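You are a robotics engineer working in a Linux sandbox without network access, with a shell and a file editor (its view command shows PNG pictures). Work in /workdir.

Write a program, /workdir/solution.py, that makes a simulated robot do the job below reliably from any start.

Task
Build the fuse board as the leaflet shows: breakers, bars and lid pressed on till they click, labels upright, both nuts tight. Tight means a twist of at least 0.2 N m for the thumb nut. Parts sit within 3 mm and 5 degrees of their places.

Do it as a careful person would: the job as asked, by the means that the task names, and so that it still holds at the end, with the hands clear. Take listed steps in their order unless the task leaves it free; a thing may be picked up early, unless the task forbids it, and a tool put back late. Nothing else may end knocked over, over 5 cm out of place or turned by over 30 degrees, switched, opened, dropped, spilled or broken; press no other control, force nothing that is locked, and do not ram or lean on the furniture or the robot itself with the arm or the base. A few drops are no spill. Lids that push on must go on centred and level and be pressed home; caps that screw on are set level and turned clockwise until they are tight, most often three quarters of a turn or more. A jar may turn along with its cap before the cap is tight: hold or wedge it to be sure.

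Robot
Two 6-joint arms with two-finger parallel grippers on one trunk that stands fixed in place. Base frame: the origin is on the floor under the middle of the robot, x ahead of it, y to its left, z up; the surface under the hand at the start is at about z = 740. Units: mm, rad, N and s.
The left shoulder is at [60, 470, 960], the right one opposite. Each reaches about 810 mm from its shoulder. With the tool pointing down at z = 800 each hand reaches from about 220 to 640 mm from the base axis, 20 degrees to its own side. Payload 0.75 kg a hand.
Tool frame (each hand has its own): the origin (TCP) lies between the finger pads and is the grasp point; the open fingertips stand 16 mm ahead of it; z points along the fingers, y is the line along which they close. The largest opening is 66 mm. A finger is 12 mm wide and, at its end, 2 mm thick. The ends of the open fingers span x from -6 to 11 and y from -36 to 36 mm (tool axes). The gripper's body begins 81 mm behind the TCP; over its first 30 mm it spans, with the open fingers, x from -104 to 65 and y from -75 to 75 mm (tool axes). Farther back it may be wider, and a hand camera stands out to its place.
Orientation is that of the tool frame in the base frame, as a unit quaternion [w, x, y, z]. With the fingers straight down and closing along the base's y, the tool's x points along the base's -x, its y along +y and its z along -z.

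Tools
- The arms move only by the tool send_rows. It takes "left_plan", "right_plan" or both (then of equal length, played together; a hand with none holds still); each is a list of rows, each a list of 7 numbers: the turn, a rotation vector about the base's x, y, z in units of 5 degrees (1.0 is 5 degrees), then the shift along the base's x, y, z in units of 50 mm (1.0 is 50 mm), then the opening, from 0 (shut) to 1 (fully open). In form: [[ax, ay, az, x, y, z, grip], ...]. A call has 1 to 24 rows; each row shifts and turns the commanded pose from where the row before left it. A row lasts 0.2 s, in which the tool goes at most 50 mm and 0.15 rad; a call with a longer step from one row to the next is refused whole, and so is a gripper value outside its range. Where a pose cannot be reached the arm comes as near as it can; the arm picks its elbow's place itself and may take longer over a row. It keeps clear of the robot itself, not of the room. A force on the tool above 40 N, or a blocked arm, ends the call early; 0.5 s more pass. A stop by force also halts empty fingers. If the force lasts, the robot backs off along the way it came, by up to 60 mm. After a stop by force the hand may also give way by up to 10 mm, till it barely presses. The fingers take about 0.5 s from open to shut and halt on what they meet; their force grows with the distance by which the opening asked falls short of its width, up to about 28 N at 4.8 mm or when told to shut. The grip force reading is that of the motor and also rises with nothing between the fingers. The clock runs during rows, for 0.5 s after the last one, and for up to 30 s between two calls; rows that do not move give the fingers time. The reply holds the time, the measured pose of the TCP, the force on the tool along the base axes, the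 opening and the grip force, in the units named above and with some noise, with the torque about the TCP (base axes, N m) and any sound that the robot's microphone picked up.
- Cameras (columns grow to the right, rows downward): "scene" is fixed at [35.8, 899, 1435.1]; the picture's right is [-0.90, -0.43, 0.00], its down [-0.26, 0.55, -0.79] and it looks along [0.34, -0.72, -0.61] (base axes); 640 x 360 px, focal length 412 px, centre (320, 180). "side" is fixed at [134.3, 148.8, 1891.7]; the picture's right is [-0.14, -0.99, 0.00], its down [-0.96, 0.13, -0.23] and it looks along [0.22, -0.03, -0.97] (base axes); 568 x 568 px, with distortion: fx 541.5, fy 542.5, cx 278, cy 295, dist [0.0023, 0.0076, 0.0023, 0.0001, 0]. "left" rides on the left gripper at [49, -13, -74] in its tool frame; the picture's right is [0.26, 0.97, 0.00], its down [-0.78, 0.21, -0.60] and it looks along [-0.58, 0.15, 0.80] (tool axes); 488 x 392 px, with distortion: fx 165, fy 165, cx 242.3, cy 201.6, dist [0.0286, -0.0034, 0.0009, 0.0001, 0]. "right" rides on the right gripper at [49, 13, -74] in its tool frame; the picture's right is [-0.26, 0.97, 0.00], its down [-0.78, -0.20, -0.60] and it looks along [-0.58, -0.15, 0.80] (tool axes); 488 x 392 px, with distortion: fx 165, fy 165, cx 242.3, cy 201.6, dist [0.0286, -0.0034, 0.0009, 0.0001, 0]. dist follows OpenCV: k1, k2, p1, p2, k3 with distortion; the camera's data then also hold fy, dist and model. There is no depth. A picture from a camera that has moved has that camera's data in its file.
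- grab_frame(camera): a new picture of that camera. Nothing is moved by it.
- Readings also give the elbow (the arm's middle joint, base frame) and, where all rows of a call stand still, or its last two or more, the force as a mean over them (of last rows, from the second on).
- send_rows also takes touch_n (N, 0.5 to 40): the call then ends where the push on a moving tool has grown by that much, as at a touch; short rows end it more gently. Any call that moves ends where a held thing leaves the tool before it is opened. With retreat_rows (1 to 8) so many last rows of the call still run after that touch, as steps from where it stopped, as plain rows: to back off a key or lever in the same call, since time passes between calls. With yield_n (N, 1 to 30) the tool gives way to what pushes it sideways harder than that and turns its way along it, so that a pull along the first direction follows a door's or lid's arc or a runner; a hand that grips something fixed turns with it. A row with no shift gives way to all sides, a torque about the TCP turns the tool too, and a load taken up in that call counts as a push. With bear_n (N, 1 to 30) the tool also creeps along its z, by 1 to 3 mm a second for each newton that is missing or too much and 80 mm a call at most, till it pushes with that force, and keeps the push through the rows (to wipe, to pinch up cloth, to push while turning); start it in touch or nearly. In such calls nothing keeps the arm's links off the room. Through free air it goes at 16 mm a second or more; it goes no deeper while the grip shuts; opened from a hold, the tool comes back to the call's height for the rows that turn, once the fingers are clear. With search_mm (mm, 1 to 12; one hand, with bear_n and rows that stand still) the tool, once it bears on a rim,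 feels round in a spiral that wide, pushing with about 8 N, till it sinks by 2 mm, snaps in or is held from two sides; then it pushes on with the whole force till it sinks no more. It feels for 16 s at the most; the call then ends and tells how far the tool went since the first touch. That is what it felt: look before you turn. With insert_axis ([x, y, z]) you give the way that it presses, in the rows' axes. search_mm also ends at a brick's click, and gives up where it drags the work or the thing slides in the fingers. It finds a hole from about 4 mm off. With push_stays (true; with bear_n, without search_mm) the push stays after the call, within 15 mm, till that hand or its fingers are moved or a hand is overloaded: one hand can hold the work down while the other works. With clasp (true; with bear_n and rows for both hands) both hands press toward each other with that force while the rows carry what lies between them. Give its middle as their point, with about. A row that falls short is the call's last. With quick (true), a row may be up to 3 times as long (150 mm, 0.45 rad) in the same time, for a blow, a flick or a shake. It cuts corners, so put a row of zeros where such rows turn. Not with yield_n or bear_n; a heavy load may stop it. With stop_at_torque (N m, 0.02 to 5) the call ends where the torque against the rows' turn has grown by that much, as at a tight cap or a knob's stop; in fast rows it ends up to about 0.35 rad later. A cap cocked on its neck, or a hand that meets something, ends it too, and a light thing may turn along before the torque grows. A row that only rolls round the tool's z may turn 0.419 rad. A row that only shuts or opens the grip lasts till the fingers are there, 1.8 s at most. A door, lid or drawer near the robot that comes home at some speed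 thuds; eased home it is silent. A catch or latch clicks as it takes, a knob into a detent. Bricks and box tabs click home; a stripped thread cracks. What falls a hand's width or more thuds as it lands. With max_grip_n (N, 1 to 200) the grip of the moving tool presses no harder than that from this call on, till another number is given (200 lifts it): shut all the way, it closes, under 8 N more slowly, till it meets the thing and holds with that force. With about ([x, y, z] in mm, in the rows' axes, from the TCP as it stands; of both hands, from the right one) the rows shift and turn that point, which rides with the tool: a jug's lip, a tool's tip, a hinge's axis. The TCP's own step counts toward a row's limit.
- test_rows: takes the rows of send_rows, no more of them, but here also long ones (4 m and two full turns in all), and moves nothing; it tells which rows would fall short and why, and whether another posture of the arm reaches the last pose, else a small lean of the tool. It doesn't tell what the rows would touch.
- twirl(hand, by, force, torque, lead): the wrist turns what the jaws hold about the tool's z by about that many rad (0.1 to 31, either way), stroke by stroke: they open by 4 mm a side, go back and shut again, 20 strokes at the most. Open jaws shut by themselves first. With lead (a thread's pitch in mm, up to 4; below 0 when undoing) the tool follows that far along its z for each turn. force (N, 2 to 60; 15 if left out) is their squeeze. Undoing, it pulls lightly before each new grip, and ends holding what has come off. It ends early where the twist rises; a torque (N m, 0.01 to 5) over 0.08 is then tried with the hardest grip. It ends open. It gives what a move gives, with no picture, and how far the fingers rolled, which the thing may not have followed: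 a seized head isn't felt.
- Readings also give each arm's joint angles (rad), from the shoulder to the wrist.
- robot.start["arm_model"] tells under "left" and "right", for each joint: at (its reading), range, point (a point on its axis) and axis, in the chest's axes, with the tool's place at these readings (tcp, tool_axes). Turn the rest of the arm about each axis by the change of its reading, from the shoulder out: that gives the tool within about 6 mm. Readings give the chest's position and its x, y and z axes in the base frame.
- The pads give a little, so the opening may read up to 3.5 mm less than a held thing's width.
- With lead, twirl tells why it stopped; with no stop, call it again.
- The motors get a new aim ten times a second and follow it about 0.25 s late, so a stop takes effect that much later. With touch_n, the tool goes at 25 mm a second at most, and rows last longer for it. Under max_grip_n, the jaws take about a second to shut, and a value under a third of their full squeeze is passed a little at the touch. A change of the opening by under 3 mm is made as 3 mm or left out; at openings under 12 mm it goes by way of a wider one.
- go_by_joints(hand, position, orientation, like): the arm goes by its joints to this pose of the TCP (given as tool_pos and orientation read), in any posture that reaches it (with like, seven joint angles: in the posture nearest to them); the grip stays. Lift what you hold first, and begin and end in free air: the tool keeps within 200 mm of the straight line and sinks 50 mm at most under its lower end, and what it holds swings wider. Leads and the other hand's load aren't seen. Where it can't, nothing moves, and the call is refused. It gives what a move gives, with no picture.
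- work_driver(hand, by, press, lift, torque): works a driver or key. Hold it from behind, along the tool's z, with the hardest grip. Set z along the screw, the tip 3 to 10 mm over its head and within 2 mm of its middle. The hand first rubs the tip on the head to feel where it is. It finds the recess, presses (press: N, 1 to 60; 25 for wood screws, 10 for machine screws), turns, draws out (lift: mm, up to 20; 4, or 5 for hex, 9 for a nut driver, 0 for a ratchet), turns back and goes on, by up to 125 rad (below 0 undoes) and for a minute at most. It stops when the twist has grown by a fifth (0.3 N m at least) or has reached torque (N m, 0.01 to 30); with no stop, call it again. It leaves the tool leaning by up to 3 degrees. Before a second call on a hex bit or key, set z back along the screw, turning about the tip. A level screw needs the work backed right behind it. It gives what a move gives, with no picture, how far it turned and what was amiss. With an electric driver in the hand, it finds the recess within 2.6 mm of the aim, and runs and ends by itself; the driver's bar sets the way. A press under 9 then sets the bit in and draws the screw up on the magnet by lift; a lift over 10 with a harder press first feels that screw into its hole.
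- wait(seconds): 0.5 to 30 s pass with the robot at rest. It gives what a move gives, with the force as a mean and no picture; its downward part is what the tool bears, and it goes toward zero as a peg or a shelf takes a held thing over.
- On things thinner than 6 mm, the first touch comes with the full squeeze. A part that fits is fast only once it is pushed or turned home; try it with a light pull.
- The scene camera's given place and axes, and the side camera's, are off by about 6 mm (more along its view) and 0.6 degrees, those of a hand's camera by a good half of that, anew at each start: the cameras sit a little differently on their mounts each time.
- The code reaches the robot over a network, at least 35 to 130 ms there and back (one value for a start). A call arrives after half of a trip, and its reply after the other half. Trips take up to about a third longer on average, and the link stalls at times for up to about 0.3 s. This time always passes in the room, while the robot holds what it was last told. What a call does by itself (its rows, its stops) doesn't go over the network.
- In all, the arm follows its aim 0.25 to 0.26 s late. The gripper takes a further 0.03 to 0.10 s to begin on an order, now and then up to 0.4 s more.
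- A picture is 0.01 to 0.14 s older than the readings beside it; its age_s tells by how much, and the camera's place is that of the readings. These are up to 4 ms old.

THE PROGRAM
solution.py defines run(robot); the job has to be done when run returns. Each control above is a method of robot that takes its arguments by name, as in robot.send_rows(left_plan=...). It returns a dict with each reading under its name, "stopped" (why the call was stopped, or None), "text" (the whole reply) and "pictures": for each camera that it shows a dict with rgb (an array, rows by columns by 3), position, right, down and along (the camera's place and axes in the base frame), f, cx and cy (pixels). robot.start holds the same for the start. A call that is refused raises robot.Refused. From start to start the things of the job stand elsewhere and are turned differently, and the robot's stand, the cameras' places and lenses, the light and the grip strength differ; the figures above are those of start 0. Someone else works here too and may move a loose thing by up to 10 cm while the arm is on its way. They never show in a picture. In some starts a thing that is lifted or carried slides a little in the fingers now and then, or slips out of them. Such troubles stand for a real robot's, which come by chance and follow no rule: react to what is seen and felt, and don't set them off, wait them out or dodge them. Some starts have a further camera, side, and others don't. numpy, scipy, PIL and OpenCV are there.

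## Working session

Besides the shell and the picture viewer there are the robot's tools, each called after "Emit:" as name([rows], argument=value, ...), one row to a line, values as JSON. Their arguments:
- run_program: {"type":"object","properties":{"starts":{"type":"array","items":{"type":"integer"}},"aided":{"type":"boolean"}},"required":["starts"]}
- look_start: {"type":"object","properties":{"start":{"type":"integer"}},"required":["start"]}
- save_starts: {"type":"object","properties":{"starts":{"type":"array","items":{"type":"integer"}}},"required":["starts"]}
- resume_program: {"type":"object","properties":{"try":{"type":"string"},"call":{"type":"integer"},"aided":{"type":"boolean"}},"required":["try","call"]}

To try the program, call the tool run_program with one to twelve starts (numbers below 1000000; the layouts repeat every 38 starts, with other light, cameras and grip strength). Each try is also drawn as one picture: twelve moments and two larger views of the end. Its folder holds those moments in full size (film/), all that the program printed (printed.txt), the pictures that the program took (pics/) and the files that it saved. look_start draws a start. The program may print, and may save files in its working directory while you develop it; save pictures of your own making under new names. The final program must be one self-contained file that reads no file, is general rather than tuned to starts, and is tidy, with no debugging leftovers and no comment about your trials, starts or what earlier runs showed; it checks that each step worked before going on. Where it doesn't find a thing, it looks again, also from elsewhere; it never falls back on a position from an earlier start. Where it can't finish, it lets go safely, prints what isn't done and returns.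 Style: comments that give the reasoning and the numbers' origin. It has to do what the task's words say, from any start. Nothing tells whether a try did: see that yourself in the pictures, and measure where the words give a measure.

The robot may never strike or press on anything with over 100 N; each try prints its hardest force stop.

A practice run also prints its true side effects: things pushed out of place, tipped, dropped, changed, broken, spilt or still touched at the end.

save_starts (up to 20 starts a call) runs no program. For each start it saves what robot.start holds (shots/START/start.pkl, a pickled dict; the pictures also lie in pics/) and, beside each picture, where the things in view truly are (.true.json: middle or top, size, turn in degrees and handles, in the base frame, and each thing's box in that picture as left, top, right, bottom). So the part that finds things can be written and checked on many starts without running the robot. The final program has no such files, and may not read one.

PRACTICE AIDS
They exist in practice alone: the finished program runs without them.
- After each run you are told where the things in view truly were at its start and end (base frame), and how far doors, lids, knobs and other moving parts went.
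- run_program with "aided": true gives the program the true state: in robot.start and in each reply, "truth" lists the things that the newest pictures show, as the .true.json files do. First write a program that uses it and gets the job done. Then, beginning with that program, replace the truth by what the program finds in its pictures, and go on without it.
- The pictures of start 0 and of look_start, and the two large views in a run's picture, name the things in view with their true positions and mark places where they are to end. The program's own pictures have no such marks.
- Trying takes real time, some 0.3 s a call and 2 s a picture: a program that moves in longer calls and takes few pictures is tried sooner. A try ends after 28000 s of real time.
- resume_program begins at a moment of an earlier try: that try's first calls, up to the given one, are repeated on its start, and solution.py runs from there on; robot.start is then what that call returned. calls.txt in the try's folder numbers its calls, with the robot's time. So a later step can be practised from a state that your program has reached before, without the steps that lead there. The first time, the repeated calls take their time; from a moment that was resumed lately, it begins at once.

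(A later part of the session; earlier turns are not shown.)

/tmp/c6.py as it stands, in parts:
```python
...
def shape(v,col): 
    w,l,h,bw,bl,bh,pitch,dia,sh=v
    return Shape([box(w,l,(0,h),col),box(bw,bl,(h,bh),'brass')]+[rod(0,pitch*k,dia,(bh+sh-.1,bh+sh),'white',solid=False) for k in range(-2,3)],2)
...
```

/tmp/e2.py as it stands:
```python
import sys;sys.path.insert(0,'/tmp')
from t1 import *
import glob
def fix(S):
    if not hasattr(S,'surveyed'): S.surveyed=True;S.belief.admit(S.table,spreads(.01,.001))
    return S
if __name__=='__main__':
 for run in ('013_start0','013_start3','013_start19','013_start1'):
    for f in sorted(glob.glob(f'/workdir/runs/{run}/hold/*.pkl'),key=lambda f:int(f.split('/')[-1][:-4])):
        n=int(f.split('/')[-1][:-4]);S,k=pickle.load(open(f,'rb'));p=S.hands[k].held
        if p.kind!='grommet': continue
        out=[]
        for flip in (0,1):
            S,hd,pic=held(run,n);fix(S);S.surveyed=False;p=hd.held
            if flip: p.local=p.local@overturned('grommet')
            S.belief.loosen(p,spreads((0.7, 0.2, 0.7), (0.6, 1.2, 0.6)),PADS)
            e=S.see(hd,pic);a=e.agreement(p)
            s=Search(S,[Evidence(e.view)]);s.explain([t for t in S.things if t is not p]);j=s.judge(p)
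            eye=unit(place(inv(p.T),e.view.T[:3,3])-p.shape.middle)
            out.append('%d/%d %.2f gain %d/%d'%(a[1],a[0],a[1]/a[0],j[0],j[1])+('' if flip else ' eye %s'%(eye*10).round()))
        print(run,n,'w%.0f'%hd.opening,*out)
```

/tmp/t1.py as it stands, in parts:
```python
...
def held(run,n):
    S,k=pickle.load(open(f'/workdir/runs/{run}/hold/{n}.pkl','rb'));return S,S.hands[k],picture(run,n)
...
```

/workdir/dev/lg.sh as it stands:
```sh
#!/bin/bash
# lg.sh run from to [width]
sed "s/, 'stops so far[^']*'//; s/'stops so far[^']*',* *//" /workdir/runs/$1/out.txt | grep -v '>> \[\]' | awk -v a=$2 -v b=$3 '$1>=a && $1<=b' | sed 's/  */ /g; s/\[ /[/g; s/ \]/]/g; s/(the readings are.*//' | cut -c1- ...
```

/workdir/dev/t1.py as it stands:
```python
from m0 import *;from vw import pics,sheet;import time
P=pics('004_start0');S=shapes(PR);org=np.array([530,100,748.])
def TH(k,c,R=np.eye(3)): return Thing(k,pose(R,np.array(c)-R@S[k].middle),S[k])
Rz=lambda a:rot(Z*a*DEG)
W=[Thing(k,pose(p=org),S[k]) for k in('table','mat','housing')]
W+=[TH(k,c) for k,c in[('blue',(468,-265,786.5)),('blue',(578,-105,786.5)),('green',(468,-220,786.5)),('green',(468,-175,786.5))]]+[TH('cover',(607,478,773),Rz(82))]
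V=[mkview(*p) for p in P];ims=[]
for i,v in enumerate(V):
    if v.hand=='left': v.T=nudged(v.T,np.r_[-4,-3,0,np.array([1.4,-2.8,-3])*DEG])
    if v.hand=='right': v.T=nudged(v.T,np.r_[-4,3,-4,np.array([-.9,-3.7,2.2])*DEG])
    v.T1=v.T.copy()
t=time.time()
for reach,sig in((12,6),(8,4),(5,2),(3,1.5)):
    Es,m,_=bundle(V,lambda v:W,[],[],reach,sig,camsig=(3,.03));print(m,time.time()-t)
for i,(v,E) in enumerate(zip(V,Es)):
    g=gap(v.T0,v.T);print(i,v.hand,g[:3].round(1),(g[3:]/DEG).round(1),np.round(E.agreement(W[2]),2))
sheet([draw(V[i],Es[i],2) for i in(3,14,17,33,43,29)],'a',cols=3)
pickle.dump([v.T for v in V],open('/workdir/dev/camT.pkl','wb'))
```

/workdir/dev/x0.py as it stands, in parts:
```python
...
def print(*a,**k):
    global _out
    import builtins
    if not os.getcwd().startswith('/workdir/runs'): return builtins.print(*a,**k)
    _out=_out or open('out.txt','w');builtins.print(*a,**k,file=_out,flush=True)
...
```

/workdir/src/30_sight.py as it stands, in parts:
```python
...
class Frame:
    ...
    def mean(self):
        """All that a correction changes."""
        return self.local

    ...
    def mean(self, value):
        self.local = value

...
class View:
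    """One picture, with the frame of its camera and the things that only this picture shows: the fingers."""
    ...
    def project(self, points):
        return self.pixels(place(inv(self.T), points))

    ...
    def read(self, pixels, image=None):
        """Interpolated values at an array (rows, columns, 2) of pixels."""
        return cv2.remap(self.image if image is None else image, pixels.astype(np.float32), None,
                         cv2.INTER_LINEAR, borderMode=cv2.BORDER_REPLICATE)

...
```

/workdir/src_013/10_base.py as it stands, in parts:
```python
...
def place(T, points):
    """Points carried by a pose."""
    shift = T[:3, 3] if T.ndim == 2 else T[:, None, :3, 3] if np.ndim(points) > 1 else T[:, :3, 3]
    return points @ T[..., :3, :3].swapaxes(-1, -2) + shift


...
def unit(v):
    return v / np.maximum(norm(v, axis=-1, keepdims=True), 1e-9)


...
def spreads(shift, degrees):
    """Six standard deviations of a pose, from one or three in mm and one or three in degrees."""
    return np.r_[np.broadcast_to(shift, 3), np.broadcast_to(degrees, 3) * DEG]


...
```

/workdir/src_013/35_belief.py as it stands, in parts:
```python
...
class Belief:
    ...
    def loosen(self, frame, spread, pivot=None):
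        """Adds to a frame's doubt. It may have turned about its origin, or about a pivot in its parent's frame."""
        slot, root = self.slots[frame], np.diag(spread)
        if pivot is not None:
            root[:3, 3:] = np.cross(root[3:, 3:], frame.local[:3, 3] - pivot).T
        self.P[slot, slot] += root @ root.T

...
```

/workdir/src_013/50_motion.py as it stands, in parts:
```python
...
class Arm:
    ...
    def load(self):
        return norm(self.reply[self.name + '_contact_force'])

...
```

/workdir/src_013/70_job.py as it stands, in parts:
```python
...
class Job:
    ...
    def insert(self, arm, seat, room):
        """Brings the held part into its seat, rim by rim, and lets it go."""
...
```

```bash
cd /workdir; cat > /tmp/e3.py <<'EOF'
import sys;sys.path.insert(0,'/tmp')
from t1 import *
out=[]
for run,n in [('013_start0',66),('013_start0',84),('013_start0',96),('013_start0',125),('013_start3',28),('013_start1',92)]:
    S,hd,pic=held(run,n);v=View(pic,hd.mount,hd.gain);c=v.project(hd.held.middle).astype(int)
    im=pic['rgb'][max(c[1]-45,0):c[1]+45,c[0]-45:c[0]+45].astype(float);im=(255*(im/255)**.5).astype(np.uint8)
    out.append(cv2.resize(im,(450,450),interpolation=cv2.INTER_CUBIC))
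cv2.imwrite('/workdir/v/a.png',np.vstack([np.hstack(out[:3]),np.hstack(out[3:])])[...,::-1])
EOF
./py /tmp/e3.py; dev/lg.sh 013_start0 75 136 150 | grep -v 'line err\| hold \['
```

```text
 75 look l fixed 0.58 hand [-0.1 0.3 0.] grommet 38/58 moved [0.1 -0. 0.1][0.9 -1.4 -1.2] 
 75 lies_in True [0. -0.2 0.4][0.5 -1.9 -1.1]
 75 == grommet t 174 wall 310 wait 225 pics 19
 75 pick grommet left cost 28 at [-254. 182.7 -2.1] tilt 90 w 28 pad [-2.5 0. 11.2] lean 38 > 52 to [-138.7 210.1 0.] False
 77 look l fixed 0.67 hand [-1.5 0.4 -0.3] grommet 96/100 moved [0.8 0.6 0.1][-0. -0.1 0.2] 
 81 holds 28.1 28.1
 81 put
 84 look l fixed 0.49 hand [-0.7 -0.6 0.4] grommet 70/73 moved [-0.3 -0.2 -0.1][-2. 1.1 -0.4] 
 88 pick grommet left cost 11 at [-140.4 209.3 11.2] tilt 0 w 13 pad [0. 0. 13.5] lean 0 > 0 to [-84.9 -70.1 6.9] True
 90 look l fixed 0.56 hand [-0. 0.7 1.3] grommet 45/68 moved [-0.3 -1.2 0.][0.1 -0.1 0.7] 
 93 holds 11.9 28.4
 96 look l fixed 0.61 hand [1.3 -0.5 -1.3] grommet 36/53 moved [1.4 0.2 -1.3][0.1 -0.6 -0.2] part [0.1 -0. 43.1][-0.1 -0.6 -0.3]
 98 look l fixed 0.62 hand [0.2 -0. 0.] grommet 39/56 moved [0.2 0.1 -0.][-0.5 -0.4 -0.1] part [-2.6 1.9 27.4][0. -0.7 -0.]
 102 look l fixed 0.63 hand [-0.1 -0.1 0.1] grommet 40/56 moved [-0.2 0.1 -0.][-0.1 -0.2 -0.1] part [-0.6 0.6 30.1][-0.4 -1.2 -0.1]
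 109 inserted False
 110 look l fixed 0.65 hand [0. -0.3 0.8] grommet 57/71 moved [0.2 -0.5 -0.1][1. 0. -0.3] 
 112 look l fixed 0.63 hand [-0.3 1.1 -0.9] grommet 53/63 moved [0.1 -0.5 1.6][-0.3 0.1 0.2] 
 112 lies_in True [-0.4 0.1 3.][-0.1 -1.4 -0.2]
 112 pick grommet right cost 40 at [-85.6 -70.3 19.1] tilt 179 w 13 pad [0. 0. 9.] lean 45 > 45 to [-152. -257.4 14.2] False
 115 look r fixed 0.70 hand [0.9 0.6 0.3] grommet 74/87 moved [-0.1 0.1 -0.][0.3 0.6 0.7] 
 118 holds 11.9 28.3
 118 put
 119 >> ['stopped in row 7 (right hand): the force on the tool passed its limit at 40 N 
 119 !! grommet: the right arm fell short: stopped in row 7 (right hand): the force on the tool passed its limit at 40 N 
 119 recover
 120 put
 125 look r fixed 0.42 hand [16.3 -2.8 -0.5] grommet 62/74 moved [15.8 -3.3 -0.6][0.4 -0.9 -3.1] 
 125 take green True [-49.7 -281.5 37.9] 88/139 gain 2481/970 [2.1 -0.2 0.][0.7 -0. 3.]
 125 take comb True [-128.2 -31.2 4.4] 72/100 gain 3939/1173 [-1.2 20.4 -0.][0.3 0. -3.7]
 125 take neutral True [-177.7 -73.3 27.6] 41/63 gain 746/508 [0.3 -3.9 -0.][-0. 0.2 -10.4]
 129 pick grommet right cost 25 at [-131.7 -268.6 14.3] tilt 90 w 13 pad [0. 0. 13.5] lean 8 > 8 to [-155. -306.3 14.2] False
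 131 look r fixed 0.51 hand [8.7 -4.3 -0.8] grommet 16/61 moved [-0.7 0.2 -0.][0.2 0. -3.8] 
 131 take blue False [-192.9 -34. 12.3] 6/33 gain 319/288 [0. 0. 0.][0. 0. 0.]
 131 take earth False [-135.5 -350.7 17.6] 1/46 gain 476/315 [0. 0. 0.][0. 0. 0.]
 131 take earth False [-30.6 -285.2 16.7] 6/42 gain 393/494 [0. 0. 0.][0. 0. 0.]
 131 take earth False [-32.7 -278.3 27.7] 1/39 gain 301/379 [0. 0. 0.][0. 0. 0.]
 131 take earth False [-132.4 -339.8 16.7] 12/106 gain 298/436 [0. 0. 0.][0. 0. 0.]
 131 take earth False [-123. -333.8 27.7] 6/42 gain 235/458 [0. 0. 0.][0. 0. 0.]
 131 take grommet False [-132.4 -268.4 14.2] 16/61 gain 17/233 [0. 0. 0.][0. 0. 0.]
 131 take grommet False [-61. -369.1 6.3] 11/84 gain 1008/865 [0. 0. 0.][0. 0. 0.]
 131 take grommet False [-255.3 -216.4 -1.7] 4/48 gain 632/383 [0. 0. 0.][0. 0. 0.]
 131 take grommet False [-238.8 -219.3 12.4] 5/51 gain 588/403 [0. 0. 0.][0. 0. 0.]
 131 take grommet False [-238.6 -203.7 9.] 0/36 gain 482/356 [0. 0. 0.][0. 0. 0.]
 131 take grommet False [-61. -363.5 11.2] 8/96 gain 538/664 [0. 0. 0.][0. 0. 0.]
 131 take grommet False [-63.4 -360.1 14.3] 1/74 gain 436/678 [0. 0. 0.][0. 0. 0.]
 131 take grommet False [-60.6 -369.6 6.3] 9/85 gain 999/861 [0. 0. 0.][0. 0. 0.]
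 131 take grommet False [-255.3 -216.4 -1.7] 4/48 gain 630/377 [0. 0. 0.][0. 0. 0.]
 131 take grommet False [-237.7 -219.5 13.6] 4/52 gain 599/422 [0. 0. 0.][0. 0. 0.]
 131 take grommet False [-240.8 -226.6 10.1] 14/59 gain 464/384 [0. 0. 0.][0. 0. 0.]
 131 take grommet False [-60.8 -363.8 11.2] 13/96 gain 537/666 [0. 0. 0.][0. 0. 0.]
 131 take grommet False [-61.6 -363.4 14.3] 5/89 gain 418/708 [0. 0. 0.][0. 0. 0.]
 131 take grommet False [-61.3 -368.1 6.3] 6/85 gain 991/866 [0. 0. 0.][0. 0. 0.]
 131 take grommet False [-258.8 -211.8 -1.7] 2/57 gain 586/375 [0. 0. 0.][0. 0. 0.]
 131 take grommet True [-234.7 -229.4 18.3] 34/60 gain 588/388 [0.1 -3.3 2.8][29.2 -2.7 -6.4]
 131 !! grommet: the grommet is not where it was
 131 recover
 131 pick grommet right cost 21 at [-234.7 -229.4 18.3] tilt 11 w 28 pad [-2.5 0. 11.2] lean 3 > 8 to [-210. -131.7 0.] False
 133 look r fixed 0.36 hand [1.1 -0.1 0.] grommet 10/57 moved [0. 2.1 -0.4][0.3 -0.6 6.7] 
 133 take neutral False [-161.7 -56.2 16.7] 49/120 gain 1203/663 [0. 0. 0.][0. 0. 0.]
 133 take neutral False [-161.3 -57.5 16.7] 20/119 gain 1156/695 [0. 0. 0.][0. 0. 0.]
 133 take neutral False [-163.1 -67.2 27.7] 17/73 gain 963/673 [0. 0. 0.][0. 0. 0.]
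 133 take comb False [-252.6 -377.1 8.8] 0/57 gain 1123/2184 [0. 0. 0.][0. 0. 0.]
 133 take neutral False [-163.6 -55.3 27.7] 2/46 gain 656/636 [0. 0. 0.][0. 0. 0.]
 133 take neutral False [-161.2 -59.9 17.6] 5/72 gain 608/676 [0. 0. 0.][0. 0. 0.]
 133 take neutral False [-159.4 -46.8 17.6] 1/63 gain 517/453 [0. 0. 0.][0. 0. 0.]
 133 take sleeve False [-213. -70.2 8.] 9/54 gain 729/464 [0. 0. 0.][0. 0. 0.]
 133 take sleeve False [-253.7 -190.6 0.] 2/40 gain 650/345 [0. 0. 0.][0. 0. 0.]
 133 take sleeve False [-214.3 -90.2 20.] 2/73 gain 671/459 [0. 0. 0.][0. 0. 0.]
 133 take sleeve False [-249.2 -197.6 12.] 1/49 gain 480/239 [0. 0. 0.][0. 0. 0.]
 133 take grommet False [-254.6 -227.1 -1.7] 14/91 gain 936/405 [0. 0. 0.][0. 0. 0.]
 133 take grommet False [-251.9 -199.9 3.2] 7/62 gain 807/327 [0. 0. 0.][0. 0. 0.]
 133 take grommet False [-251.4 -196.3 6.3] 3/62 gain 781/317 [0. 0. 0.][0. 0. 0.]
 133 take grommet False [-216.9 -77.5 12.7] 4/62 gain 802/545 [0. 0. 0.][0. 0. 0.]
 133 take grommet False [-213.1 -79.3 11.2] 3/68 gain 779/554 [0. 0. 0.][0. 0. 0.]
 133 take grommet False [-214.6 -91.4 14.3] 22/103 gain 755/511 [0. 0. 0.][0. 0. 0.]
 133 take grommet False [-256.4 -231.6 -1.7] 9/84 gain 951/402 [0. 0. 0.][0. 0. 0.]
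 133 take grommet False [-254.9 -190.9 -1.7] 18/77 gain 936/394 [0. 0. 0.][0. 0. 0.]
 133 take grommet False [-253.1 -225.6 3.2] 12/68 gain 855/321 [0. 0. 0.][0. 0. 0.]
 133 take grommet False [-250.9 -223.6 6.3] 6/69 gain 741/297 [0. 0. 0.][0. 0. 0.]
 133 take grommet False [-251.2 -199.9 3.2] 3/60 gain 764/333 [0. 0. 0.][0. 0. 0.]
 133 take grommet False [-251.6 -193.1 6.3] 8/64 gain 723/311 [0. 0. 0.][0. 0. 0.]
 133 take grommet False [-255.7 -234.6 -1.7] 4/64 gain 936/410 [0. 0. 0.][0. 0. 0.]
 133 take grommet False [-256.3 -194.6 -1.7] 3/66 gain 904/392 [0. 0. 0.][0. 0. 0.]
 133 take grommet True [-250.4 -225. 3.2] 30/69 gain 813/321 [3.4 0.2 -0.][0. 0. -0.2]
 133 !! grommet: the grommet is not where it was
 133 recover
 133 pick grommet right cost 20 at [-250.4 -225. 3.2] tilt 0 w 28 pad [-2.5 0. 11.2] lean 15 > 15 to [-180.1 -102.2 0.] False
 136 look r fixed 0.49 hand [-24.5 10.5 -5.2] grommet 15/72 moved [4.9 -2.2 0.1][0. 0.1 0.5] 
 136 take green False [-84.2 -291.9 37.9] 7/135 gain 5409/2753 [0. 0. 0.][0. 0. 0.]
 136 take blue False [-93.4 -328.9 37.9] 7/102 gain 5071/2395 [0. 0. 0.][0. 0. 0.]
 136 take blue False [-60.6 -352.3 37.9] 0/46 gain 4465/1986 [0. 0. 0.][0. 0. 0.]
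 136 take green False [-36.6 -343.1 8.3] 16/125 gain 4122/2179 [0. 0. 0.][0. 0. 0.]
 136 take green False [-27.9 -346.9 8.3] 7/115 gain 4021/2119 [0. 0. 0.][0. 0. 0.]
 136 take blue False [-52.3 -354.4 40.4] 0/83 gain 3280/1597 [0. 0. 0.][0. 0. 0.]
 136 take neutral False [17.8 -411.3 10.2] 5/15 gain 500/315 [0. 0. 0.][0. 0. 0.]
 136 take neutral False [7.8 -412.9 19.7] 4/8 gain 468/308 [0. 0. 0.][0. 0. 0.]
 136 take neutral False [12.1 -404.7 17.8] 2/11 gain 469/381 [0. 0. 0.][0. 0. 0.]
 136 take neutral False [11. -402.9 15.] 2/16 gain 427/313 [0. 0. 0.][0. 0. 0.]
 136 take neutral False [5.9 -400.3 19.9] 1/11 gain 444/393 [0. 0. 0.][0. 0. 0.]
 136 take neutral False [25.3 -415. 5.3] 0/14 gain 420/399 [0. 0. 0.][0. 0. 0.]
 136 take earth False [5.6 -345.6 27.7] 2/32 gain 404/369 [0. 0. 0.][0. 0. 0.]
 136 take neutral False [-16.7 -395.5 29.] 1/18 gain 398/408 [0. 0. 0.][0. 0. 0.]
 136 take earth False [9.3 -287.4 27.7] 3/22 gain 342/328 [0. 0. 0.][0. 0. 0.]
 136 take earth False [7.4 -282.3 17.6] 4/32 gain 319/351 [0. 0. 0.][0. 0. 0.]
 136 take neutral False [-10.7 -386.7 22.6] 1/51 gain 342/558 [0. 0. 0.][0. 0. 0.]
 136 take earth False [30.1 -290.1 7.] 4/14 gain 277/308 [0. 0. 0.][0. 0. 0.]
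 136 take earth False [5.2 -353.1 16.7] 4/23 gain 297/555 [0. 0. 0.][0. 0. 0.]
 136 take sleeve True [-142.4 -254.3 8.] 31/46 gain 678/326 [-1.5 0.5 -0.][-0. 0.1 1.6]
 136 take grommet False [-218.9 -168.2 7.8] 6/40 gain 431/304 [0. 0. 0.][0. 0. 0.]
 136 take grommet False [-71.4 -347.4 6.3] 12/63 gain 451/368 [0. 0. 0.][0. 0. 0.]
 136 take grommet False [-228.8 -169.2 13.] 3/30 gain 305/259 [0. 0. 0.][0. 0. 0.]
 136 take grommet True [-228.4 -169. 20.6] 25/36 gain 438/270 [-4.9 0.7 2.4][6.5 2.7 3.2]
 136 !! grommet: the grommet is not where it was
 136 recover
 136 !! SKIPPED grommet
 136 recover
 136 == neutral t 316 wall 509 wait 368 pics 32
 136 seek
```

View /workdir/v/a.png

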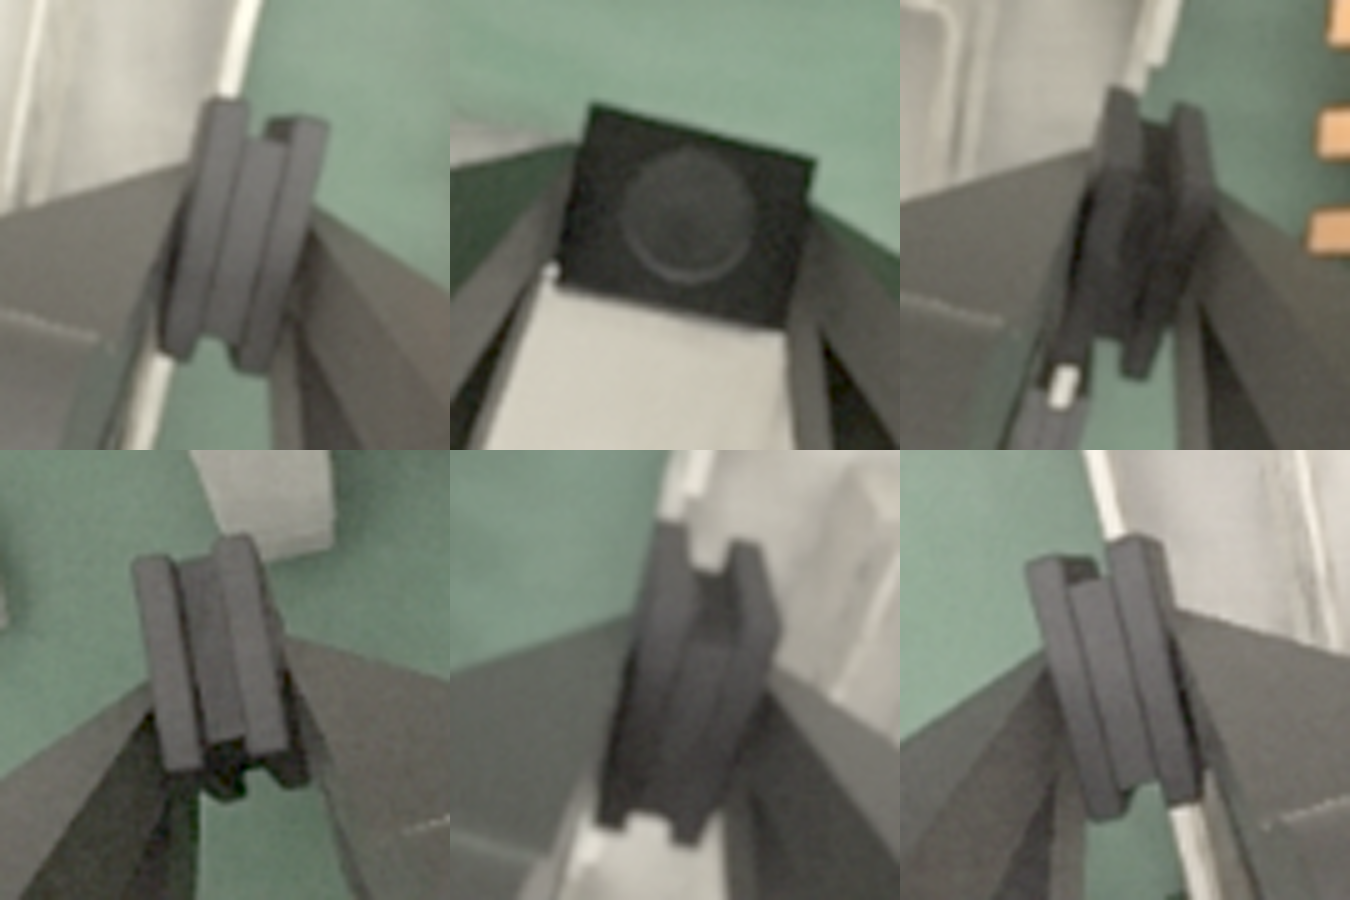

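```bash
cd /workdir; cat > /tmp/e3.py <<'EOF'
import sys;sys.path.insert(0,'/tmp')
from e2 import *
strips=[]
for run in ('013_start0','013_start3','013_start19','013_start1'):
    for f in sorted(glob.glob(f'/workdir/runs/{run}/hold/*.pkl'),key=lambda f:int(f.split('/')[-1][:-4])):
        n=int(f.split('/')[-1][:-4]);S,k=pickle.load(open(f,'rb'));p=S.hands[k].held
        if p.kind!='grommet': continue
        S,hd,pic=held(run,n);fix(S);S.surveyed=False;p=hd.held;S.belief.loosen(p,spreads((0.7, 0.2, 0.7), (0.6, 1.2, 0.6)),PADS)
        v=S.see(hd,pic).view;eye=unit(place(inv(p.T),v.T[:3,3])-p.shape.middle)
        xs=np.arange(-6,6.1,1);ys=np.arange(-8,8.1,1)
        G=np.array([[(x,y,22.4) for x in xs] for y in ys]) if eye[2]>.5 else np.array([[(x,-14.25,y+12) for x in xs] for y in ys])
        b=v.read(v.project(place(p.T,G.reshape(-1,3))).reshape(len(ys),-1,2)).mean((0,2))
        print(run,n,(eye*10).round(),b.round(),'%.2f'%(b[5:8].mean()/min(b[1:3].mean(),b[10:12].mean())))
        if n==84 and run=='013_start0':
            G=np.array([[(-6.3,y,z) for y in np.arange(-16,16,.08)] for z in np.arange(-2,24.4,.08)]);im=v.read(v.project(place(p.T,G.reshape(-1,3))).reshape(*G.shape[:2],2))
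            cv2.imwrite('/workdir/v/a.png',np.clip(im*6,0,255).astype(np.uint8)[...,::-1])
EOF
./py /tmp/e3.py
```

```text
013_start0 27 [ 1. -1. 10.] [29. 38. 40. 38. 37. 44. 45. 44. 36. 33. 38. 37. 30.] 1.18
013_start0 29 [ 1. -1. 10.] [25. 33. 35. 33. 33. 38. 39. 38. 32. 29. 33. 32. 26.] 1.18
013_start0 49 [1. 3. 9.] [15. 20. 20. 18. 17. 23. 23. 23. 19. 19. 21. 21. 14.] 1.14
013_start0 54 [1. 3. 9.] [10. 14. 14. 14. 13. 16. 15. 14. 11.  9. 10.  9.  7.] 1.57
013_start0 66 [-1.  1. 10.] [32. 42. 43. 38. 39. 45. 45. 44. 36. 37. 40. 39. 32.] 1.13
013_start0 68 [-1.  1. 10.] [31. 39. 41. 37. 37. 42. 42. 42. 33. 36. 38. 37. 29.] 1.12
013_start0 84 [-10.  -1.   1.] [16. 16. 15. 15. 14. 14. 14. 14. 14. 14. 13. 13. 13.] 1.05
013_start0 96 [-1.  5.  9.] [ 9. 14. 15. 15. 12. 11. 10.  9.  8.  9. 10.  9. 10.] 1.04
013_start0 98 [-1.  5.  9.] [ 9. 13. 15. 15. 13. 11. 11.  9.  6.  8. 10. 10. 11.] 1.06
013_start0 102 [-1.  5.  9.] [10. 14. 16. 15. 12. 11. 11.  9.  7.  9. 11. 10. 12.] 1.01
013_start0 125 [  1. -10.  -3.] [50. 54. 54. 49. 22. 33. 39. 40. 41. 50. 54. 53. 42.] 0.70
013_start3 28 [-1.  5.  9.] [ 8. 11. 12. 12. 13. 15. 16. 17. 16. 15. 15. 15. 13.] 1.38
013_start3 30 [-2.  5.  9.] [ 8. 11. 12. 12. 13. 15. 16. 16. 15. 15. 15. 15. 13.] 1.37
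013_start3 46 [-1.  5.  9.] [11. 16. 18. 17. 16. 18. 18. 18. 15. 11. 11. 10.  9.] 1.66
013_start3 48 [-1.  5.  9.] [10. 16. 17. 16. 15. 17. 17. 17. 14. 11. 11. 10.  9.] 1.67
013_start3 53 [-1.  5.  9.] [12. 18. 19. 18. 17. 19. 19. 18. 16. 13. 12. 11. 10.] 1.61
013_start3 71 [ 1. -5.  9.] [ 9. 10. 11. 11. 13. 16. 17. 16. 15. 16. 16. 15. 10.] 1.55
013_start3 73 [ 1. -5.  9.] [ 8.  9. 10. 10. 12. 15. 15. 15. 13. 14. 15. 14.  9.] 1.58
013_start3 78 [ 1. -5.  9.] [ 9.  9. 10. 10. 12. 15. 15. 15. 13. 14. 15. 14.  9.] 1.51
013_start3 83 [ 1. -5.  9.] [ 8.  9. 10.  9. 11. 14. 14. 14. 12. 13. 14. 14.  9.] 1.50
013_start19 28 [-1.  4.  9.] [13. 20. 21. 19. 18. 23. 23. 22. 16. 14. 14. 12. 11.] 1.74
013_start19 30 [-1.  4.  9.] [11. 17. 18. 17. 15. 20. 20. 19. 16. 12. 11. 11.  9.] 1.73
013_start19 34 [-1.  4.  9.] [13. 20. 21. 19. 17. 21. 21. 20. 15. 13. 14. 11. 10.] 1.69
013_start19 38 [-1.  4.  9.] [14. 20. 21. 19. 18. 22. 22. 20. 16. 13. 13. 11. 11.] 1.78
013_start19 56 [-1.  4.  9.] [ 9. 14. 15. 16. 13. 16. 15. 14. 11.  9. 10.  9.  8.] 1.49
013_start19 58 [-1.  4.  9.] [11. 17. 19. 17. 16. 19. 18. 17. 14. 10. 11. 11.  9.] 1.62
013_start19 73 [ 1. -1. 10.] [21. 26. 27. 25. 25. 31. 32. 32. 27. 29. 31. 30. 18.] 1.18
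013_start19 75 [ 1. -1. 10.] [23. 29. 31. 29. 28. 36. 37. 36. 31. 33. 35. 35. 25.] 1.20
013_start19 80 [ 1. -0. 10.] [26. 33. 35. 33. 29. 39. 40. 39. 34. 33. 38. 37. 29.] 1.15
013_start19 84 [ 2. -0. 10.] [22. 29. 31. 30. 26. 33. 34. 34. 30. 29. 33. 32. 25.] 1.12
013_start1 28 [-1.  5.  9.] [ 7.  8. 10. 10. 10. 13. 15. 14. 13. 13. 13. 13. 10.] 1.54
013_start1 30 [-1.  5.  9.] [ 7.  9. 10. 10. 11. 14. 14. 15. 13. 13. 13. 13. 10.] 1.48
013_start1 34 [-1.  5.  9.] [ 6.  9. 10. 10. 10. 12. 14. 14. 13. 12. 12. 13. 11.] 1.41
013_start1 38 [-1.  5.  9.] [ 6.  8. 10. 10. 11. 13. 14. 14. 13. 13. 12. 12. 10.] 1.51
013_start1 43 [-2.  5.  9.] [ 6.  8.  9.  9. 10. 12. 13. 13. 12. 11. 11. 12.  9.] 1.49
013_start1 47 [-2.  5.  9.] [ 5.  7.  8.  8.  9. 11. 12. 12. 11. 10. 10. 10.  8.] 1.55
013_start1 52 [-2.  5.  9.] [ 6.  7.  8.  8.  8. 10. 11. 11. 10.  9. 10.  9.  7.] 1.39
013_start1 66 [-1.  5.  9.] [ 9. 14. 15. 14. 13. 16. 16. 14. 12.  9.  9.  8.  8.] 1.87
013_start1 68 [-1.  5.  9.] [ 9. 14. 15. 14. 14. 16. 16. 15. 11.  9.  9.  8.  8.] 1.88
013_start1 72 [-1.  5.  9.] [11. 16. 18. 17. 15. 19. 19. 18. 14. 11. 11. 10. 10.] 1.81
013_start1 76 [-1.  5.  9.] [ 9. 13. 14. 13. 13. 16. 16. 15. 12.  9.  9.  8.  8.] 1.97
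013_start1 92 [-1. -1. 10.] [30. 45. 45. 41. 37. 46. 47. 46. 37. 39. 43. 42. 34.] 1.08
013_start1 94 [-2. -1. 10.] [34. 46. 46. 41. 40. 48. 48. 47. 38. 41. 44. 42. 34.] 1.11
013_start1 98 [-2. -1. 10.] [34. 45. 45. 39. 40. 46. 46. 45. 35. 40. 43. 42. 34.] 1.07
```

View /workdir/v/a.png

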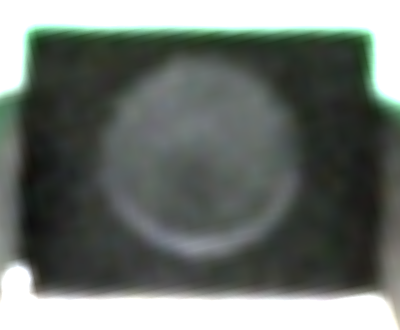

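```bash
cd /workdir; dev/lg.sh 013_start0 99 109 120| grep -v 'look\| hold \['; for r in 0 3 19 1; do dev/lg.sh 013_start$r 20 110 120 | grep 'part \[\|inserted' | grep -v 'look\|hold' | grep -B1 inserted | grep -v 'inserted\|^--'; done; dev/lg.sh 013_start19 887 977 150 | grep -v ' hold \[' | cut -c1-130 | head -60
```

```text
 99 line err [-0.8 -0.1 -1.6] part [-0.9 -0.2 26.4][0. -0.8 -0.]
 100 line err [1.4 -2.2 8.6] part [1.3 -2.3 21.6][-0.5 -1.2 -0.]
 101 line err [0. -1.1 -2.8] part [-0.6 0.3 30.2][-0.3 -1. -0.]
 103 line err [0.8 -1.2 0.7] part [0.3 0.1 28.7][-0.7 -1.6 -0.1]
 104 line err [0.3 -0.2 -0.4] part [-0.3 1.1 25.6][-0.7 -1.6 -0.2]
 105 line err [-0.5 0.3 -0.8] part [-1.2 1.7 12.2][-0.7 -1.5 -0.2]
 106 line err [-0.5 0.9 2.7] part [-0.8 1. 1.7][-0.7 -1.5 -0.2]
 109 line err [0.4 -0.8 -0.5] 
 109 inserted False
 33 press 5 F [9.8, -10.0, 7.8] z 29.1 part [0.7 -0.7 -0.1][0. -0.1 0.4]
 71 line err [-0. -0.3 1.6] part [-0.1 -0.3 0.6][-0.4 -0.4 0.1]
 106 line err [-0.5 0.9 2.7] part [-0.8 1. 1.7][-0.7 -1.5 -0.2]
 34 line err [-0. -0.4 1.3] part [0. -0.4 0.3][0.2 0.1 -0.2]
 57 line err [1.1 -0.2 1.2] part [1. -0. 0.2][-1.1 -0.7 -0.1]
 87 line err [-0.3 0. 0.1] part [-0.4 0.2 -0.9][-1. -0.5 0.8]
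 42 line err [0.4 -0.2 1.6] part [0.3 -0.1 0.6][-0.3 -0.3 0.1]
 61 line err [-0.1 0.8 0.4] part [-0.1 0.9 -0.6][-0.4 -0.1 -0.1]
 89 press 5 F [-9.0, 5.4, 3.9] z 27.4 part [-1.4 1. 0.4][0.5 -0.4 -0.1]
 55 line err [0.1 0.3 2.3] part [0. 0.3 1.3][-0.2 -0.9 -0.]
 80 line err [-0.2 0.4 0.8] part [-0.3 0.4 -0.2][0.3 -0.3 0.2]
 102 press 5 F [9.4, 9.8, 3.7] z 31.6 part [-1. -0.3 3.9][1. -0.5 -0.4]
 887 look l fixed 0.58 hand [0. 0.1 -0.2] cover 145/174 moved [0.3 -0.2 0.1][-0.1 -0.3 -0.] 
 887 lies_in True [0.3 0.9 0.9][0. -0.2 -0.2]
 887 == nut t 1646 wall 2357 wait 2081 pics 171
 887 pick nut left cost 10 at [-148.5 -185.7 8.8] tilt 1 w 25 pad [0. 0. 10.5] lean 23 > 22 to [-0.7 123. 69.4] True
 890 look l fixed 0.61 hand [-0.8 0.3 -2.1] nut 98/105 moved [-1.4 0.8 0.][0. 0. 1.2] 
 891 line err [0.3 -1.4 1.3] 
 892 line err [-0.3 1.2 -1.8] 
 893 line err [-0.3 -0.2 -0.9] 
 894 holds 24.5 33.2
 898 look l fixed 0.65 hand [0.5 -0.1 1.4] nut 46/81 moved [0.8 -0.3 1.9][0.1 -0. 0.3] part [0.9 0. 36.6][0.1 -0.2 0.3]
 899 line err [1.7 -0.3 0.1] part [1.6 -0.3 20.7][0.2 -0.4 0.2]
 900 look l fixed 0.64 hand [-0.1 -0.1 -0.] nut 40/80 moved [-0.1 -0.3 0.9][-0.5 0.2 0.2] part [1.7 -0.6 21.6][-0.3 -0.2 0.3]
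 901 line err [-0.1 -0.6 -0.3] part [-0.1 -0.6 15.3][-0.5 -0.1 0.5]
 902 line err [0.5 -0.9 9.1] part [0.5 -0.9 9.7][-1.1 -0.4 0.5]
 903 line err [0.2 0.6 -2.1] part [0.3 1.4 18.5][-1. -0.3 0.7]
 904 look l fixed 0.61 hand [0.4 0.1 -0.] nut 37/79 moved [0.4 -0.3 0.8][-0.3 0.2 0.4] part [1.4 0.8 19.3][-1.2 -0.1 0.9]
 905 line err [1.2 0.1 3.7] part [1.4 0.8 19.3][-1.4 -0.5 0.8]
 906 line err [-0.4 -1.2 -1.7] part [-0.3 -0.5 11.9][-1.5 -0.6 0.8]
 907 line err [0.2 -1.6 10.1] part [0.4 -0.9 10.7][-2. -0.7 1.]
 908 line err [-0.3 -0.7 -2.] part [-1. 0.6 18.6][0.2 0.2 0.3]
 909 look l fixed 0.65 hand [-0. -0.1 0.2] nut 33/79 moved [-0. -0.5 0.5][-0.5 0.4 0.1] part [-0.6 -0. 19.1][-0.4 0.6 0.3]
 910 line err [0.6 -2.2 1.] part [0.1 -0.8 16.6][-0.5 0.2 0.2]
 911 line err [0.1 -2.4 1.1] part [-0.4 -1. 14.7][-0.8 0. 0.3]
 912 line err [0.7 -2.5 10.5] part [0.2 -1.2 11.2][-1.3 -0.3 0.5]
 913 line err [-0.7 -1.2 -2.6] part [-1. -0.5 18.][-1.3 -0.3 0.5]
 914 look l fixed 0.63 hand [0.4 -0.1 -0.4] nut 37/79 moved [0.4 -0.2 -0.1][-0.6 0.2 0.1] part [-0.4 -0.8 17.9][-1.8 -0.1 0.5]
 915 line err [0.5 -1.2 0.5] part [0.2 -0.5 16.1][-2.1 -0.5 0.5]
 916 line err [0.6 -1.2 2.2] part [0.2 -0.4 15.9][-2.4 -0.4 0.6]
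 917 line err [0.8 -1.7 10.5] part [0.6 -1.3 11.2][-0.8 -0.6 0.]
 918 line err [0.4 1.2 0.2] part [0.5 3. 20.8][-0.9 -1. 0.2]
 919 look l fixed 0.66 hand [0.7 -0.5 0.2] nut 31/73 moved [0.7 -1. -0.4][-2.4 0.8 -0.1] part [1.4 2. 20.5][-3.3 -0.2 0.]
 920 line err [1.4 0.7 3.8] part [1.5 2.4 19.4][0. -0.2 0.]
 921 line err [1.8 0.3 5.5] part [1.9 2. 19.1][-0.3 -0.6 0.1]
 922 line err [4.2 -2. 17.9] part [4.4 -0.4 18.5][-1.1 -1.6 0.3]
 923 line err [0.2 -0.8 0.1] part [-2.5 0.3 20.7][-1. -1.6 0.3]
 924 look l fixed 0.66 hand [0.1 -0.3 -0.3] nut 29/71 moved [0. -0.7 -1.2][-2. 1. -0.2] part [-2.7 -0.3 19.5][-3. -0.6 0.1]
 925 line err [0.9 -0.4 2.7] part [-1.6 0.6 18.3][-0.1 -0.2 0.1]
 926 line err [2.5 -3.3 8.6] part [0.1 -2.5 9.3][-0.7 -1. 0.1]
 927 line err [0.6 -2.4 10.] part [0.5 -2.5 9.][-1.4 -1.5 0.2]
 928 press 5 F [7.1, -3.5, 9.6] z 89.6 part [0.2 -2.5 9.1][-1.6 -1.8 0.1]
 931 line err [1. 0.2 -0.5] 
 931 inserted False
 932 look l fixed 0.68 hand [0.2 0.1 0.2] nut 85/110 moved [0.5 1.1 1.4][1.1 -0.1 1.6] 
 932 lies_in True [0.6 -1.3 10.9][-0.6 -1.8 1.6]
 932 screw
 934 look l fixed 0.61 hand [0.4 0.2 0.6] nut 73/98 moved [0.3 -0.2 -3.][0.1 0.2 -0.] 
 935 line err [0.4 0. 2.7] 
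 939 twist True 240 deg lean 0 err [0.1 -0.3 0.2] M [-1.6 -4.3 0.1] 24.5
 946 twist True 240 deg lean 0 err [0.3 0.5 -0.4] M [-0.9 -2.6 -0.3] 24.5
 953 twist True 240 deg lean 0 err [0.2 -0.4 0.2] M [-1.2 -4.2 0.2] 24.3
 955 line err [1. -0.1 -1.] 
 958 look l fixed 0.62 hand [-0.1 -0.3 -0.4] nut 66/98 moved [-0. -0. -0.1][-0. 0.1 0.] 
 959 line err [0.8 0.7 -1.5] 
 963 twist True 240 deg lean 0 err [0.4 -0.4 -2.2] M [-0.4 -2.9 -0.6] 24.3
 970 twist True 240 deg lean 0 err [0.8 -0. 0.6] M [1.8 4.1 -0.1] 24.3
 977 line err [1.9 -4. 16.1] 
 977 !! ^^^^^^^^^^^^^^^^^^^^^^^^^^^^^^^^^^^^^^^^^^^^^^^^^^^^^^
 977 !! end t 1835 wall 2709 wait 2422 pics 182
```

```bash
cd /workdir; dev/lg.sh 013_start3 620 728 130 | grep -v ' hold \[' | cut -c1-125 | grep 'part\|look\|twist\|lies\|>>'; echo; dev/lg.sh 013_start1 690 792 125 | grep -v ' hold \[' | grep 'part\|look\|twist\|lies\|>>'; echo; dev/lg.sh 013_start3 730 760 125 | grep -v ' hold \[' | grep 'part\|look\|twist\|lies\|>>\|take\|pick'
```

```text
 620 look l fixed 0.62 hand [-0. 0.4 0.3] 
 622 look l fixed 0.70 hand [0.7 -0.5 0.4] 
 625 look l fixed 0.67 hand [-0. 0.6 -0.1] nut 51/76 moved [-2.7 -1. -2.4][-3.4 -2.6 0.1] 
 630 look l fixed 0.62 hand [0.2 -0. -0.5] nut 42/78 moved [-0.2 -0.3 -2.2][0.1 0.4 0.1] part [-0. 0.3 32.2][0.2 0.5 0.1]
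 631 line err [0.3 0.2 0.5] part [0.3 0.2 21.1][0.2 0.7 0.]
 632 look l fixed 0.65 hand [0.1 0. -0.3] nut 48/79 moved [-0. -0.3 -0.7][-0.1 0.5 0.1] part [0.2 -0.1 20.3][0. 1.2 0.2]
 633 line err [0.3 -0.2 -0.3] part [0.5 -0.2 15.3][0. 1.2 0.4]
 634 line err [0.5 1.1 7.7] part [0.7 1.1 8.3][-0.1 1. 0.3]
 635 press 5 F [8.3, -1.5, 14.1] z 94.7 part [0.5 1. 8.3][-0.3 1. 0.3]
 639 look l fixed 0.66 hand [-0.1 0.2 0.5] nut 65/94 moved [-0.4 -2.3 -1.9][-3.2 -0.3 1.3] 
 639 lies_in True [0. -1.4 6.4][-3.5 0.7 1.6]
 642 look l fixed 0.67 hand [-0.9 -0.9 -0.3] nut 81/103 moved [-0.2 0.2 0.8][0.2 -0. 0.] 
 647 twist True 240 deg lean 8 err [-2.1 -0.4 -0.7] M [0.1 -0.4 0.1] 25.0
 654 twist True 240 deg lean 8 err [-1.4 -0.4 -1.7] M [3. 2.2 0.3] 25.0
 661 twist True 240 deg lean 8 err [-2.3 -0.6 -1.8] M [3.2 3.8 0.5] 25.0
 666 look l fixed 0.67 hand [-0.1 -0.3 -0.2] nut 83/104 moved [-0.2 0.1 0.1][0.2 -0. 0.1] 
 671 twist True 240 deg lean 8 err [-2. -0.5 -1.] M [3.8 3.4 0.6] 25.0
 678 twist True 240 deg lean 8 err [-2.5 -0.5 -1.7] M [-1.6 -1.9 -0.2] 25.0
 685 twist True 240 deg lean 8 err [-2.9 -0.6 -1.5] M [2.9 4. 1.] 25.0
 690 look l fixed 0.68 hand [0.1 0.1 -0.] nut 77/104 moved [-0.2 0.1 0.1][0. -0. 0.] 
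 695 twist True 240 deg lean 8 err [-1.8 -0.5 -0.5] M [-1.2 -2.2 0.2] 25.0
 702 twist True 240 deg lean 8 err [-3.1 -0.5 -1.7] M [-1.2 -1.6 0.] 25.0
 709 twist True 240 deg lean 8 err [-2. -0.5 -1.5] M [-0.7 -1. 0.3] 25.0
 714 look l fixed 0.68 hand [0.2 -0.1 0.2] nut 79/102 moved [0.2 0.1 -0.3][0.1 -0. -0.1] 
 717 >> ['stopped in row 7 (left hand): the torque grew by the amount asked; the commanded pose is now the measured one']
 717 twist False 240 deg lean 8 err [8.6 0. 0.7] M [0.9 3.9 -1.9] 24.4
 723 look l fixed 0.67 hand [-0.3 0.4 0.] nut 74/102 moved [0.4 -0.2 -0.2][0. -0.1 -0.] 
 726 >> ['stopped in row 3 (left hand): the torque grew by the amount asked; the commanded pose is now the measured one']
 726 twist False 240 deg lean 8 err [6.3 3.2 1.6] M [1.2 3.5 -2.6] 24.6

 695 look l fixed 0.65 hand [-0.3 -1.2 -0.9] nut 25/79 moved [-0.5 -1.6 -0.8][1.1 0.1 0.2] part [-1.5 -2.4 33.7][1. -0.1 0.4]
 696 line err [-0.5 -0.4 1.4] part [-0.5 -0.6 22.][1.1 -0.4 0.5]
 697 look l fixed 0.64 hand [-0. -0.3 0.2] nut 31/82 moved [-0.1 -0.6 0.9][1. -0.2 0.1] part [-0.5 -1.2 22.9][2.1 -0.6 0.6]
 698 line err [-0.5 0.5 0.3] part [-0.6 0.2 15.9][2.2 -0.5 0.6]
 699 line err [0.1 -0.6 6.5] part [0.1 -0.6 7.1][-0.4 -0.4 0.2]
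 700 press 5 F [-2.7, 1.2, 8.0] z 85.7 part [0. -0.8 7.2][-0.6 -0.5 0.5]
 704 look l fixed 0.68 hand [0.1 0.1 -0.1] nut 66/109 moved [0.3 -0.4 1.9][0. -2.3 0.] 
 704 lies_in True [0.4 -1.1 9.2][-0.6 -2.8 0.5]
 706 look l fixed 0.73 hand [-0.1 0.3 0.5] nut 71/102 moved [-0. -0. -1.2][0.3 -0.1 -0.] 
 711 twist True 235 deg lean 8 err [-1.2 -0.4 -1.8] M [-0.2 -0.8 -0.3] 24.3
 718 twist True 235 deg lean 8 err [-1.6 -0.5 -1.5] M [-0.6 -3.2 -0.5] 24.3
 725 twist True 235 deg lean 8 err [-1.6 -0.2 -0.9] M [1.2 -2.2 -0.1] 24.3
 730 look l fixed 0.72 hand [0.1 -0.4 -0.1] nut 80/106 moved [-0.2 -0.1 -0.2][0.2 -0.1 0.1] 
 735 twist True 235 deg lean 8 err [-1.8 -0.8 -0.1] M [0.7 -2.4 -0.4] 24.6
 742 twist True 235 deg lean 8 err [-2. -0.8 -0.5] M [0. -2.9 -0.6] 25.0
 749 twist True 235 deg lean 8 err [-3.5 -0.8 -0.4] M [-1. -3.4 -0.8] 25.0
 754 look l fixed 0.73 hand [0.3 -0.3 -0.1] nut 78/106 moved [-0. -0.3 -0.4][0.1 0. 0.] 
 759 twist True 235 deg lean 8 err [-1.3 -0.7 0.5] M [-1.3 -3.6 -1.] 24.3
 766 twist True 235 deg lean 8 err [-2.1 -0.6 -1.] M [0.1 -3.8 -0.5] 24.3
 773 twist True 235 deg lean 8 err [-2.6 -0.8 -0.3] M [-0.3 -3.6 -0.3] 24.3
 778 look l fixed 0.73 hand [-0.2 -0.5 0.2] nut 76/100 moved [0. -0.3 -0.2][0.1 -0.1 -0.] 
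 783 twist True 235 deg lean 8 err [-1.5 -0.8 -0.8] M [0.3 -2.4 -0.3] 24.6
 789 >> ['stopped in row 6 (left hand): the held thing left the tool; the commanded pose is now the measured one']

 733 look r fixed 0.61 hand [1.1 0.3 -0.1] nut 86/101 moved [-0.1 0.1 0.][0. 0. 0.5] 
 739 look r fixed 0.65 hand [-0.2 0.7 -0.4] nut 39/84 moved [-0.5 0.5 0.6][0. 0.1 -0.] part [-0.2 0.5 33.7][-0.4 -0. -0.3]
 740 line err [0.2 -0.1 -1.2] part [0.2 -0.1 19.4][-0.7 0.1 -0.7]
 741 look r fixed 0.66 hand [-0.1 -0. 0.3] nut 37/84 moved [0.1 -0. 1.1][0.1 -0.4 0.] part [0.4 -0.1 20.5][-0.6 -0.3 -0.7]
 742 line err [-0.5 0.3 -3.1] part [-0.5 0.4 12.5][-0.8 -0.2 -0.7]
 743 line err [0.9 0.8 7.7] part [1. 0.9 8.4][-0.6 -1.1 -0.7]
 744 press 5 F [9.4, 12.7, 13.5] z 87.4 part [1. 0.9 8.4][-0.9 -1.4 -0.8]
 748 look r fixed 0.68 hand [-0.5 -0.1 -0.1] nut 34/98 moved [1.6 -1.4 3.6][0.9 0.8 0.1] 
 748 take nut False [1.8 -121.8 82.6] 18/88 gain 224/309 [0. 0. 0.][0. 0. 0.]
 748 take nut False [-0.4 -121.2 70.3] 11/101 gain 323/296 [0. 0. 0.][0. 0. 0.]
 748 take nut False [-0.2 -122. 87.4] 12/69 gain 435/306 [0. 0. 0.][0. 0. 0.]
 748 take nut False [-3.8 -124.9 86.4] 5/46 gain 369/239 [0. 0. 0.][0. 0. 0.]
 748 take nut False [-0.6 -123. 81.1] 9/85 gain 294/353 [0. 0. 0.][0. 0. 0.]
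 748 take nut False [0.7 -121.9 87.3] 9/73 gain 429/304 [0. 0. 0.][0. 0. 0.]
 748 take nut False [-0.4 -121.9 87.3] 7/26 gain 379/288 [0. 0. 0.][0. 0. 0.]
 748 take nut False [-1.7 -121.8 80.8] 12/74 gain 302/361 [0. 0. 0.][0. 0. 0.]
 748 take nut False [0.8 -122.2 88.] 6/69 gain 393/331 [0. 0. 0.][0. 0. 0.]
 748 take nut False [-1.1 -121.7 86.5] 8/70 gain 379/291 [0. 0. 0.][0. 0. 0.]
 748 take nut False [-1.8 -121.3 80.7] 9/75 gain 316/360 [0. 0. 0.][0. 0. 0.]
 751 look r fixed 0.59 hand [-1.2 -0. 0.4] 
 753 look r fixed 0.73 hand [1. -0.5 -0.2] 
 753 take nut False [-0.9 -121.3 81.] 52/122 gain 1017/677 [0. 0. 0.][0. 0. 0.]
 753 take nut False [-1.7 -123.4 86.3] 29/124 gain 963/605 [0. 0. 0.][0. 0. 0.]
 753 take nut False [-1.3 -120.5 81.4] 48/124 gain 966/683 [0. 0. 0.][0. 0. 0.]
 753 take nut False [-1.6 -124.8 85.4] 18/121 gain 896/577 [0. 0. 0.][0. 0. 0.]
 753 take nut False [-2.5 -122. 86.1] 17/76 gain 973/542 [0. 0. 0.][0. 0. 0.]
 753 take nut False [-0.1 -121. 81.3] 51/122 gain 1034/663 [0. 0. 0.][0. 0. 0.]
 753 take nut False [-1.5 -123.2 86.5] 29/123 gain 957/605 [0. 0. 0.][0. 0. 0.]
 753 take nut True [-0.3 -120.8 78.1] 100/138 gain 958/657 [-0.2 1. -3.][1.5 -21.1 6.7]
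 753 pick nut left cost 11 at [-0.3 -120.8 78.1] tilt 4 w 25 pad [0. 0. 10.5] lean 35 > 37 to [-0.3 -121.1 69.3] True
 757 look l fixed 0.74 hand [-0.4 -0. 1.2] nut 14/92 moved [-0.8 0. 0.1][-0.2 -0. 1.5] 
 757 take nut False [-1.1 -120.7 78.2] 11/94 gain 119/308 [0. 0. 0.][0. 0. 0.]
 757 take nut False [-2.2 -122.5 86.7] 4/25 gain 289/269 [0. 0. 0.][0. 0. 0.]
 757 take nut False [-0.5 -120.7 87.7] 12/76 gain 283/320 [0. 0. 0.][0. 0. 0.]
 760 look l fixed 0.63 hand [0.7 0.6 -0.2] 
```

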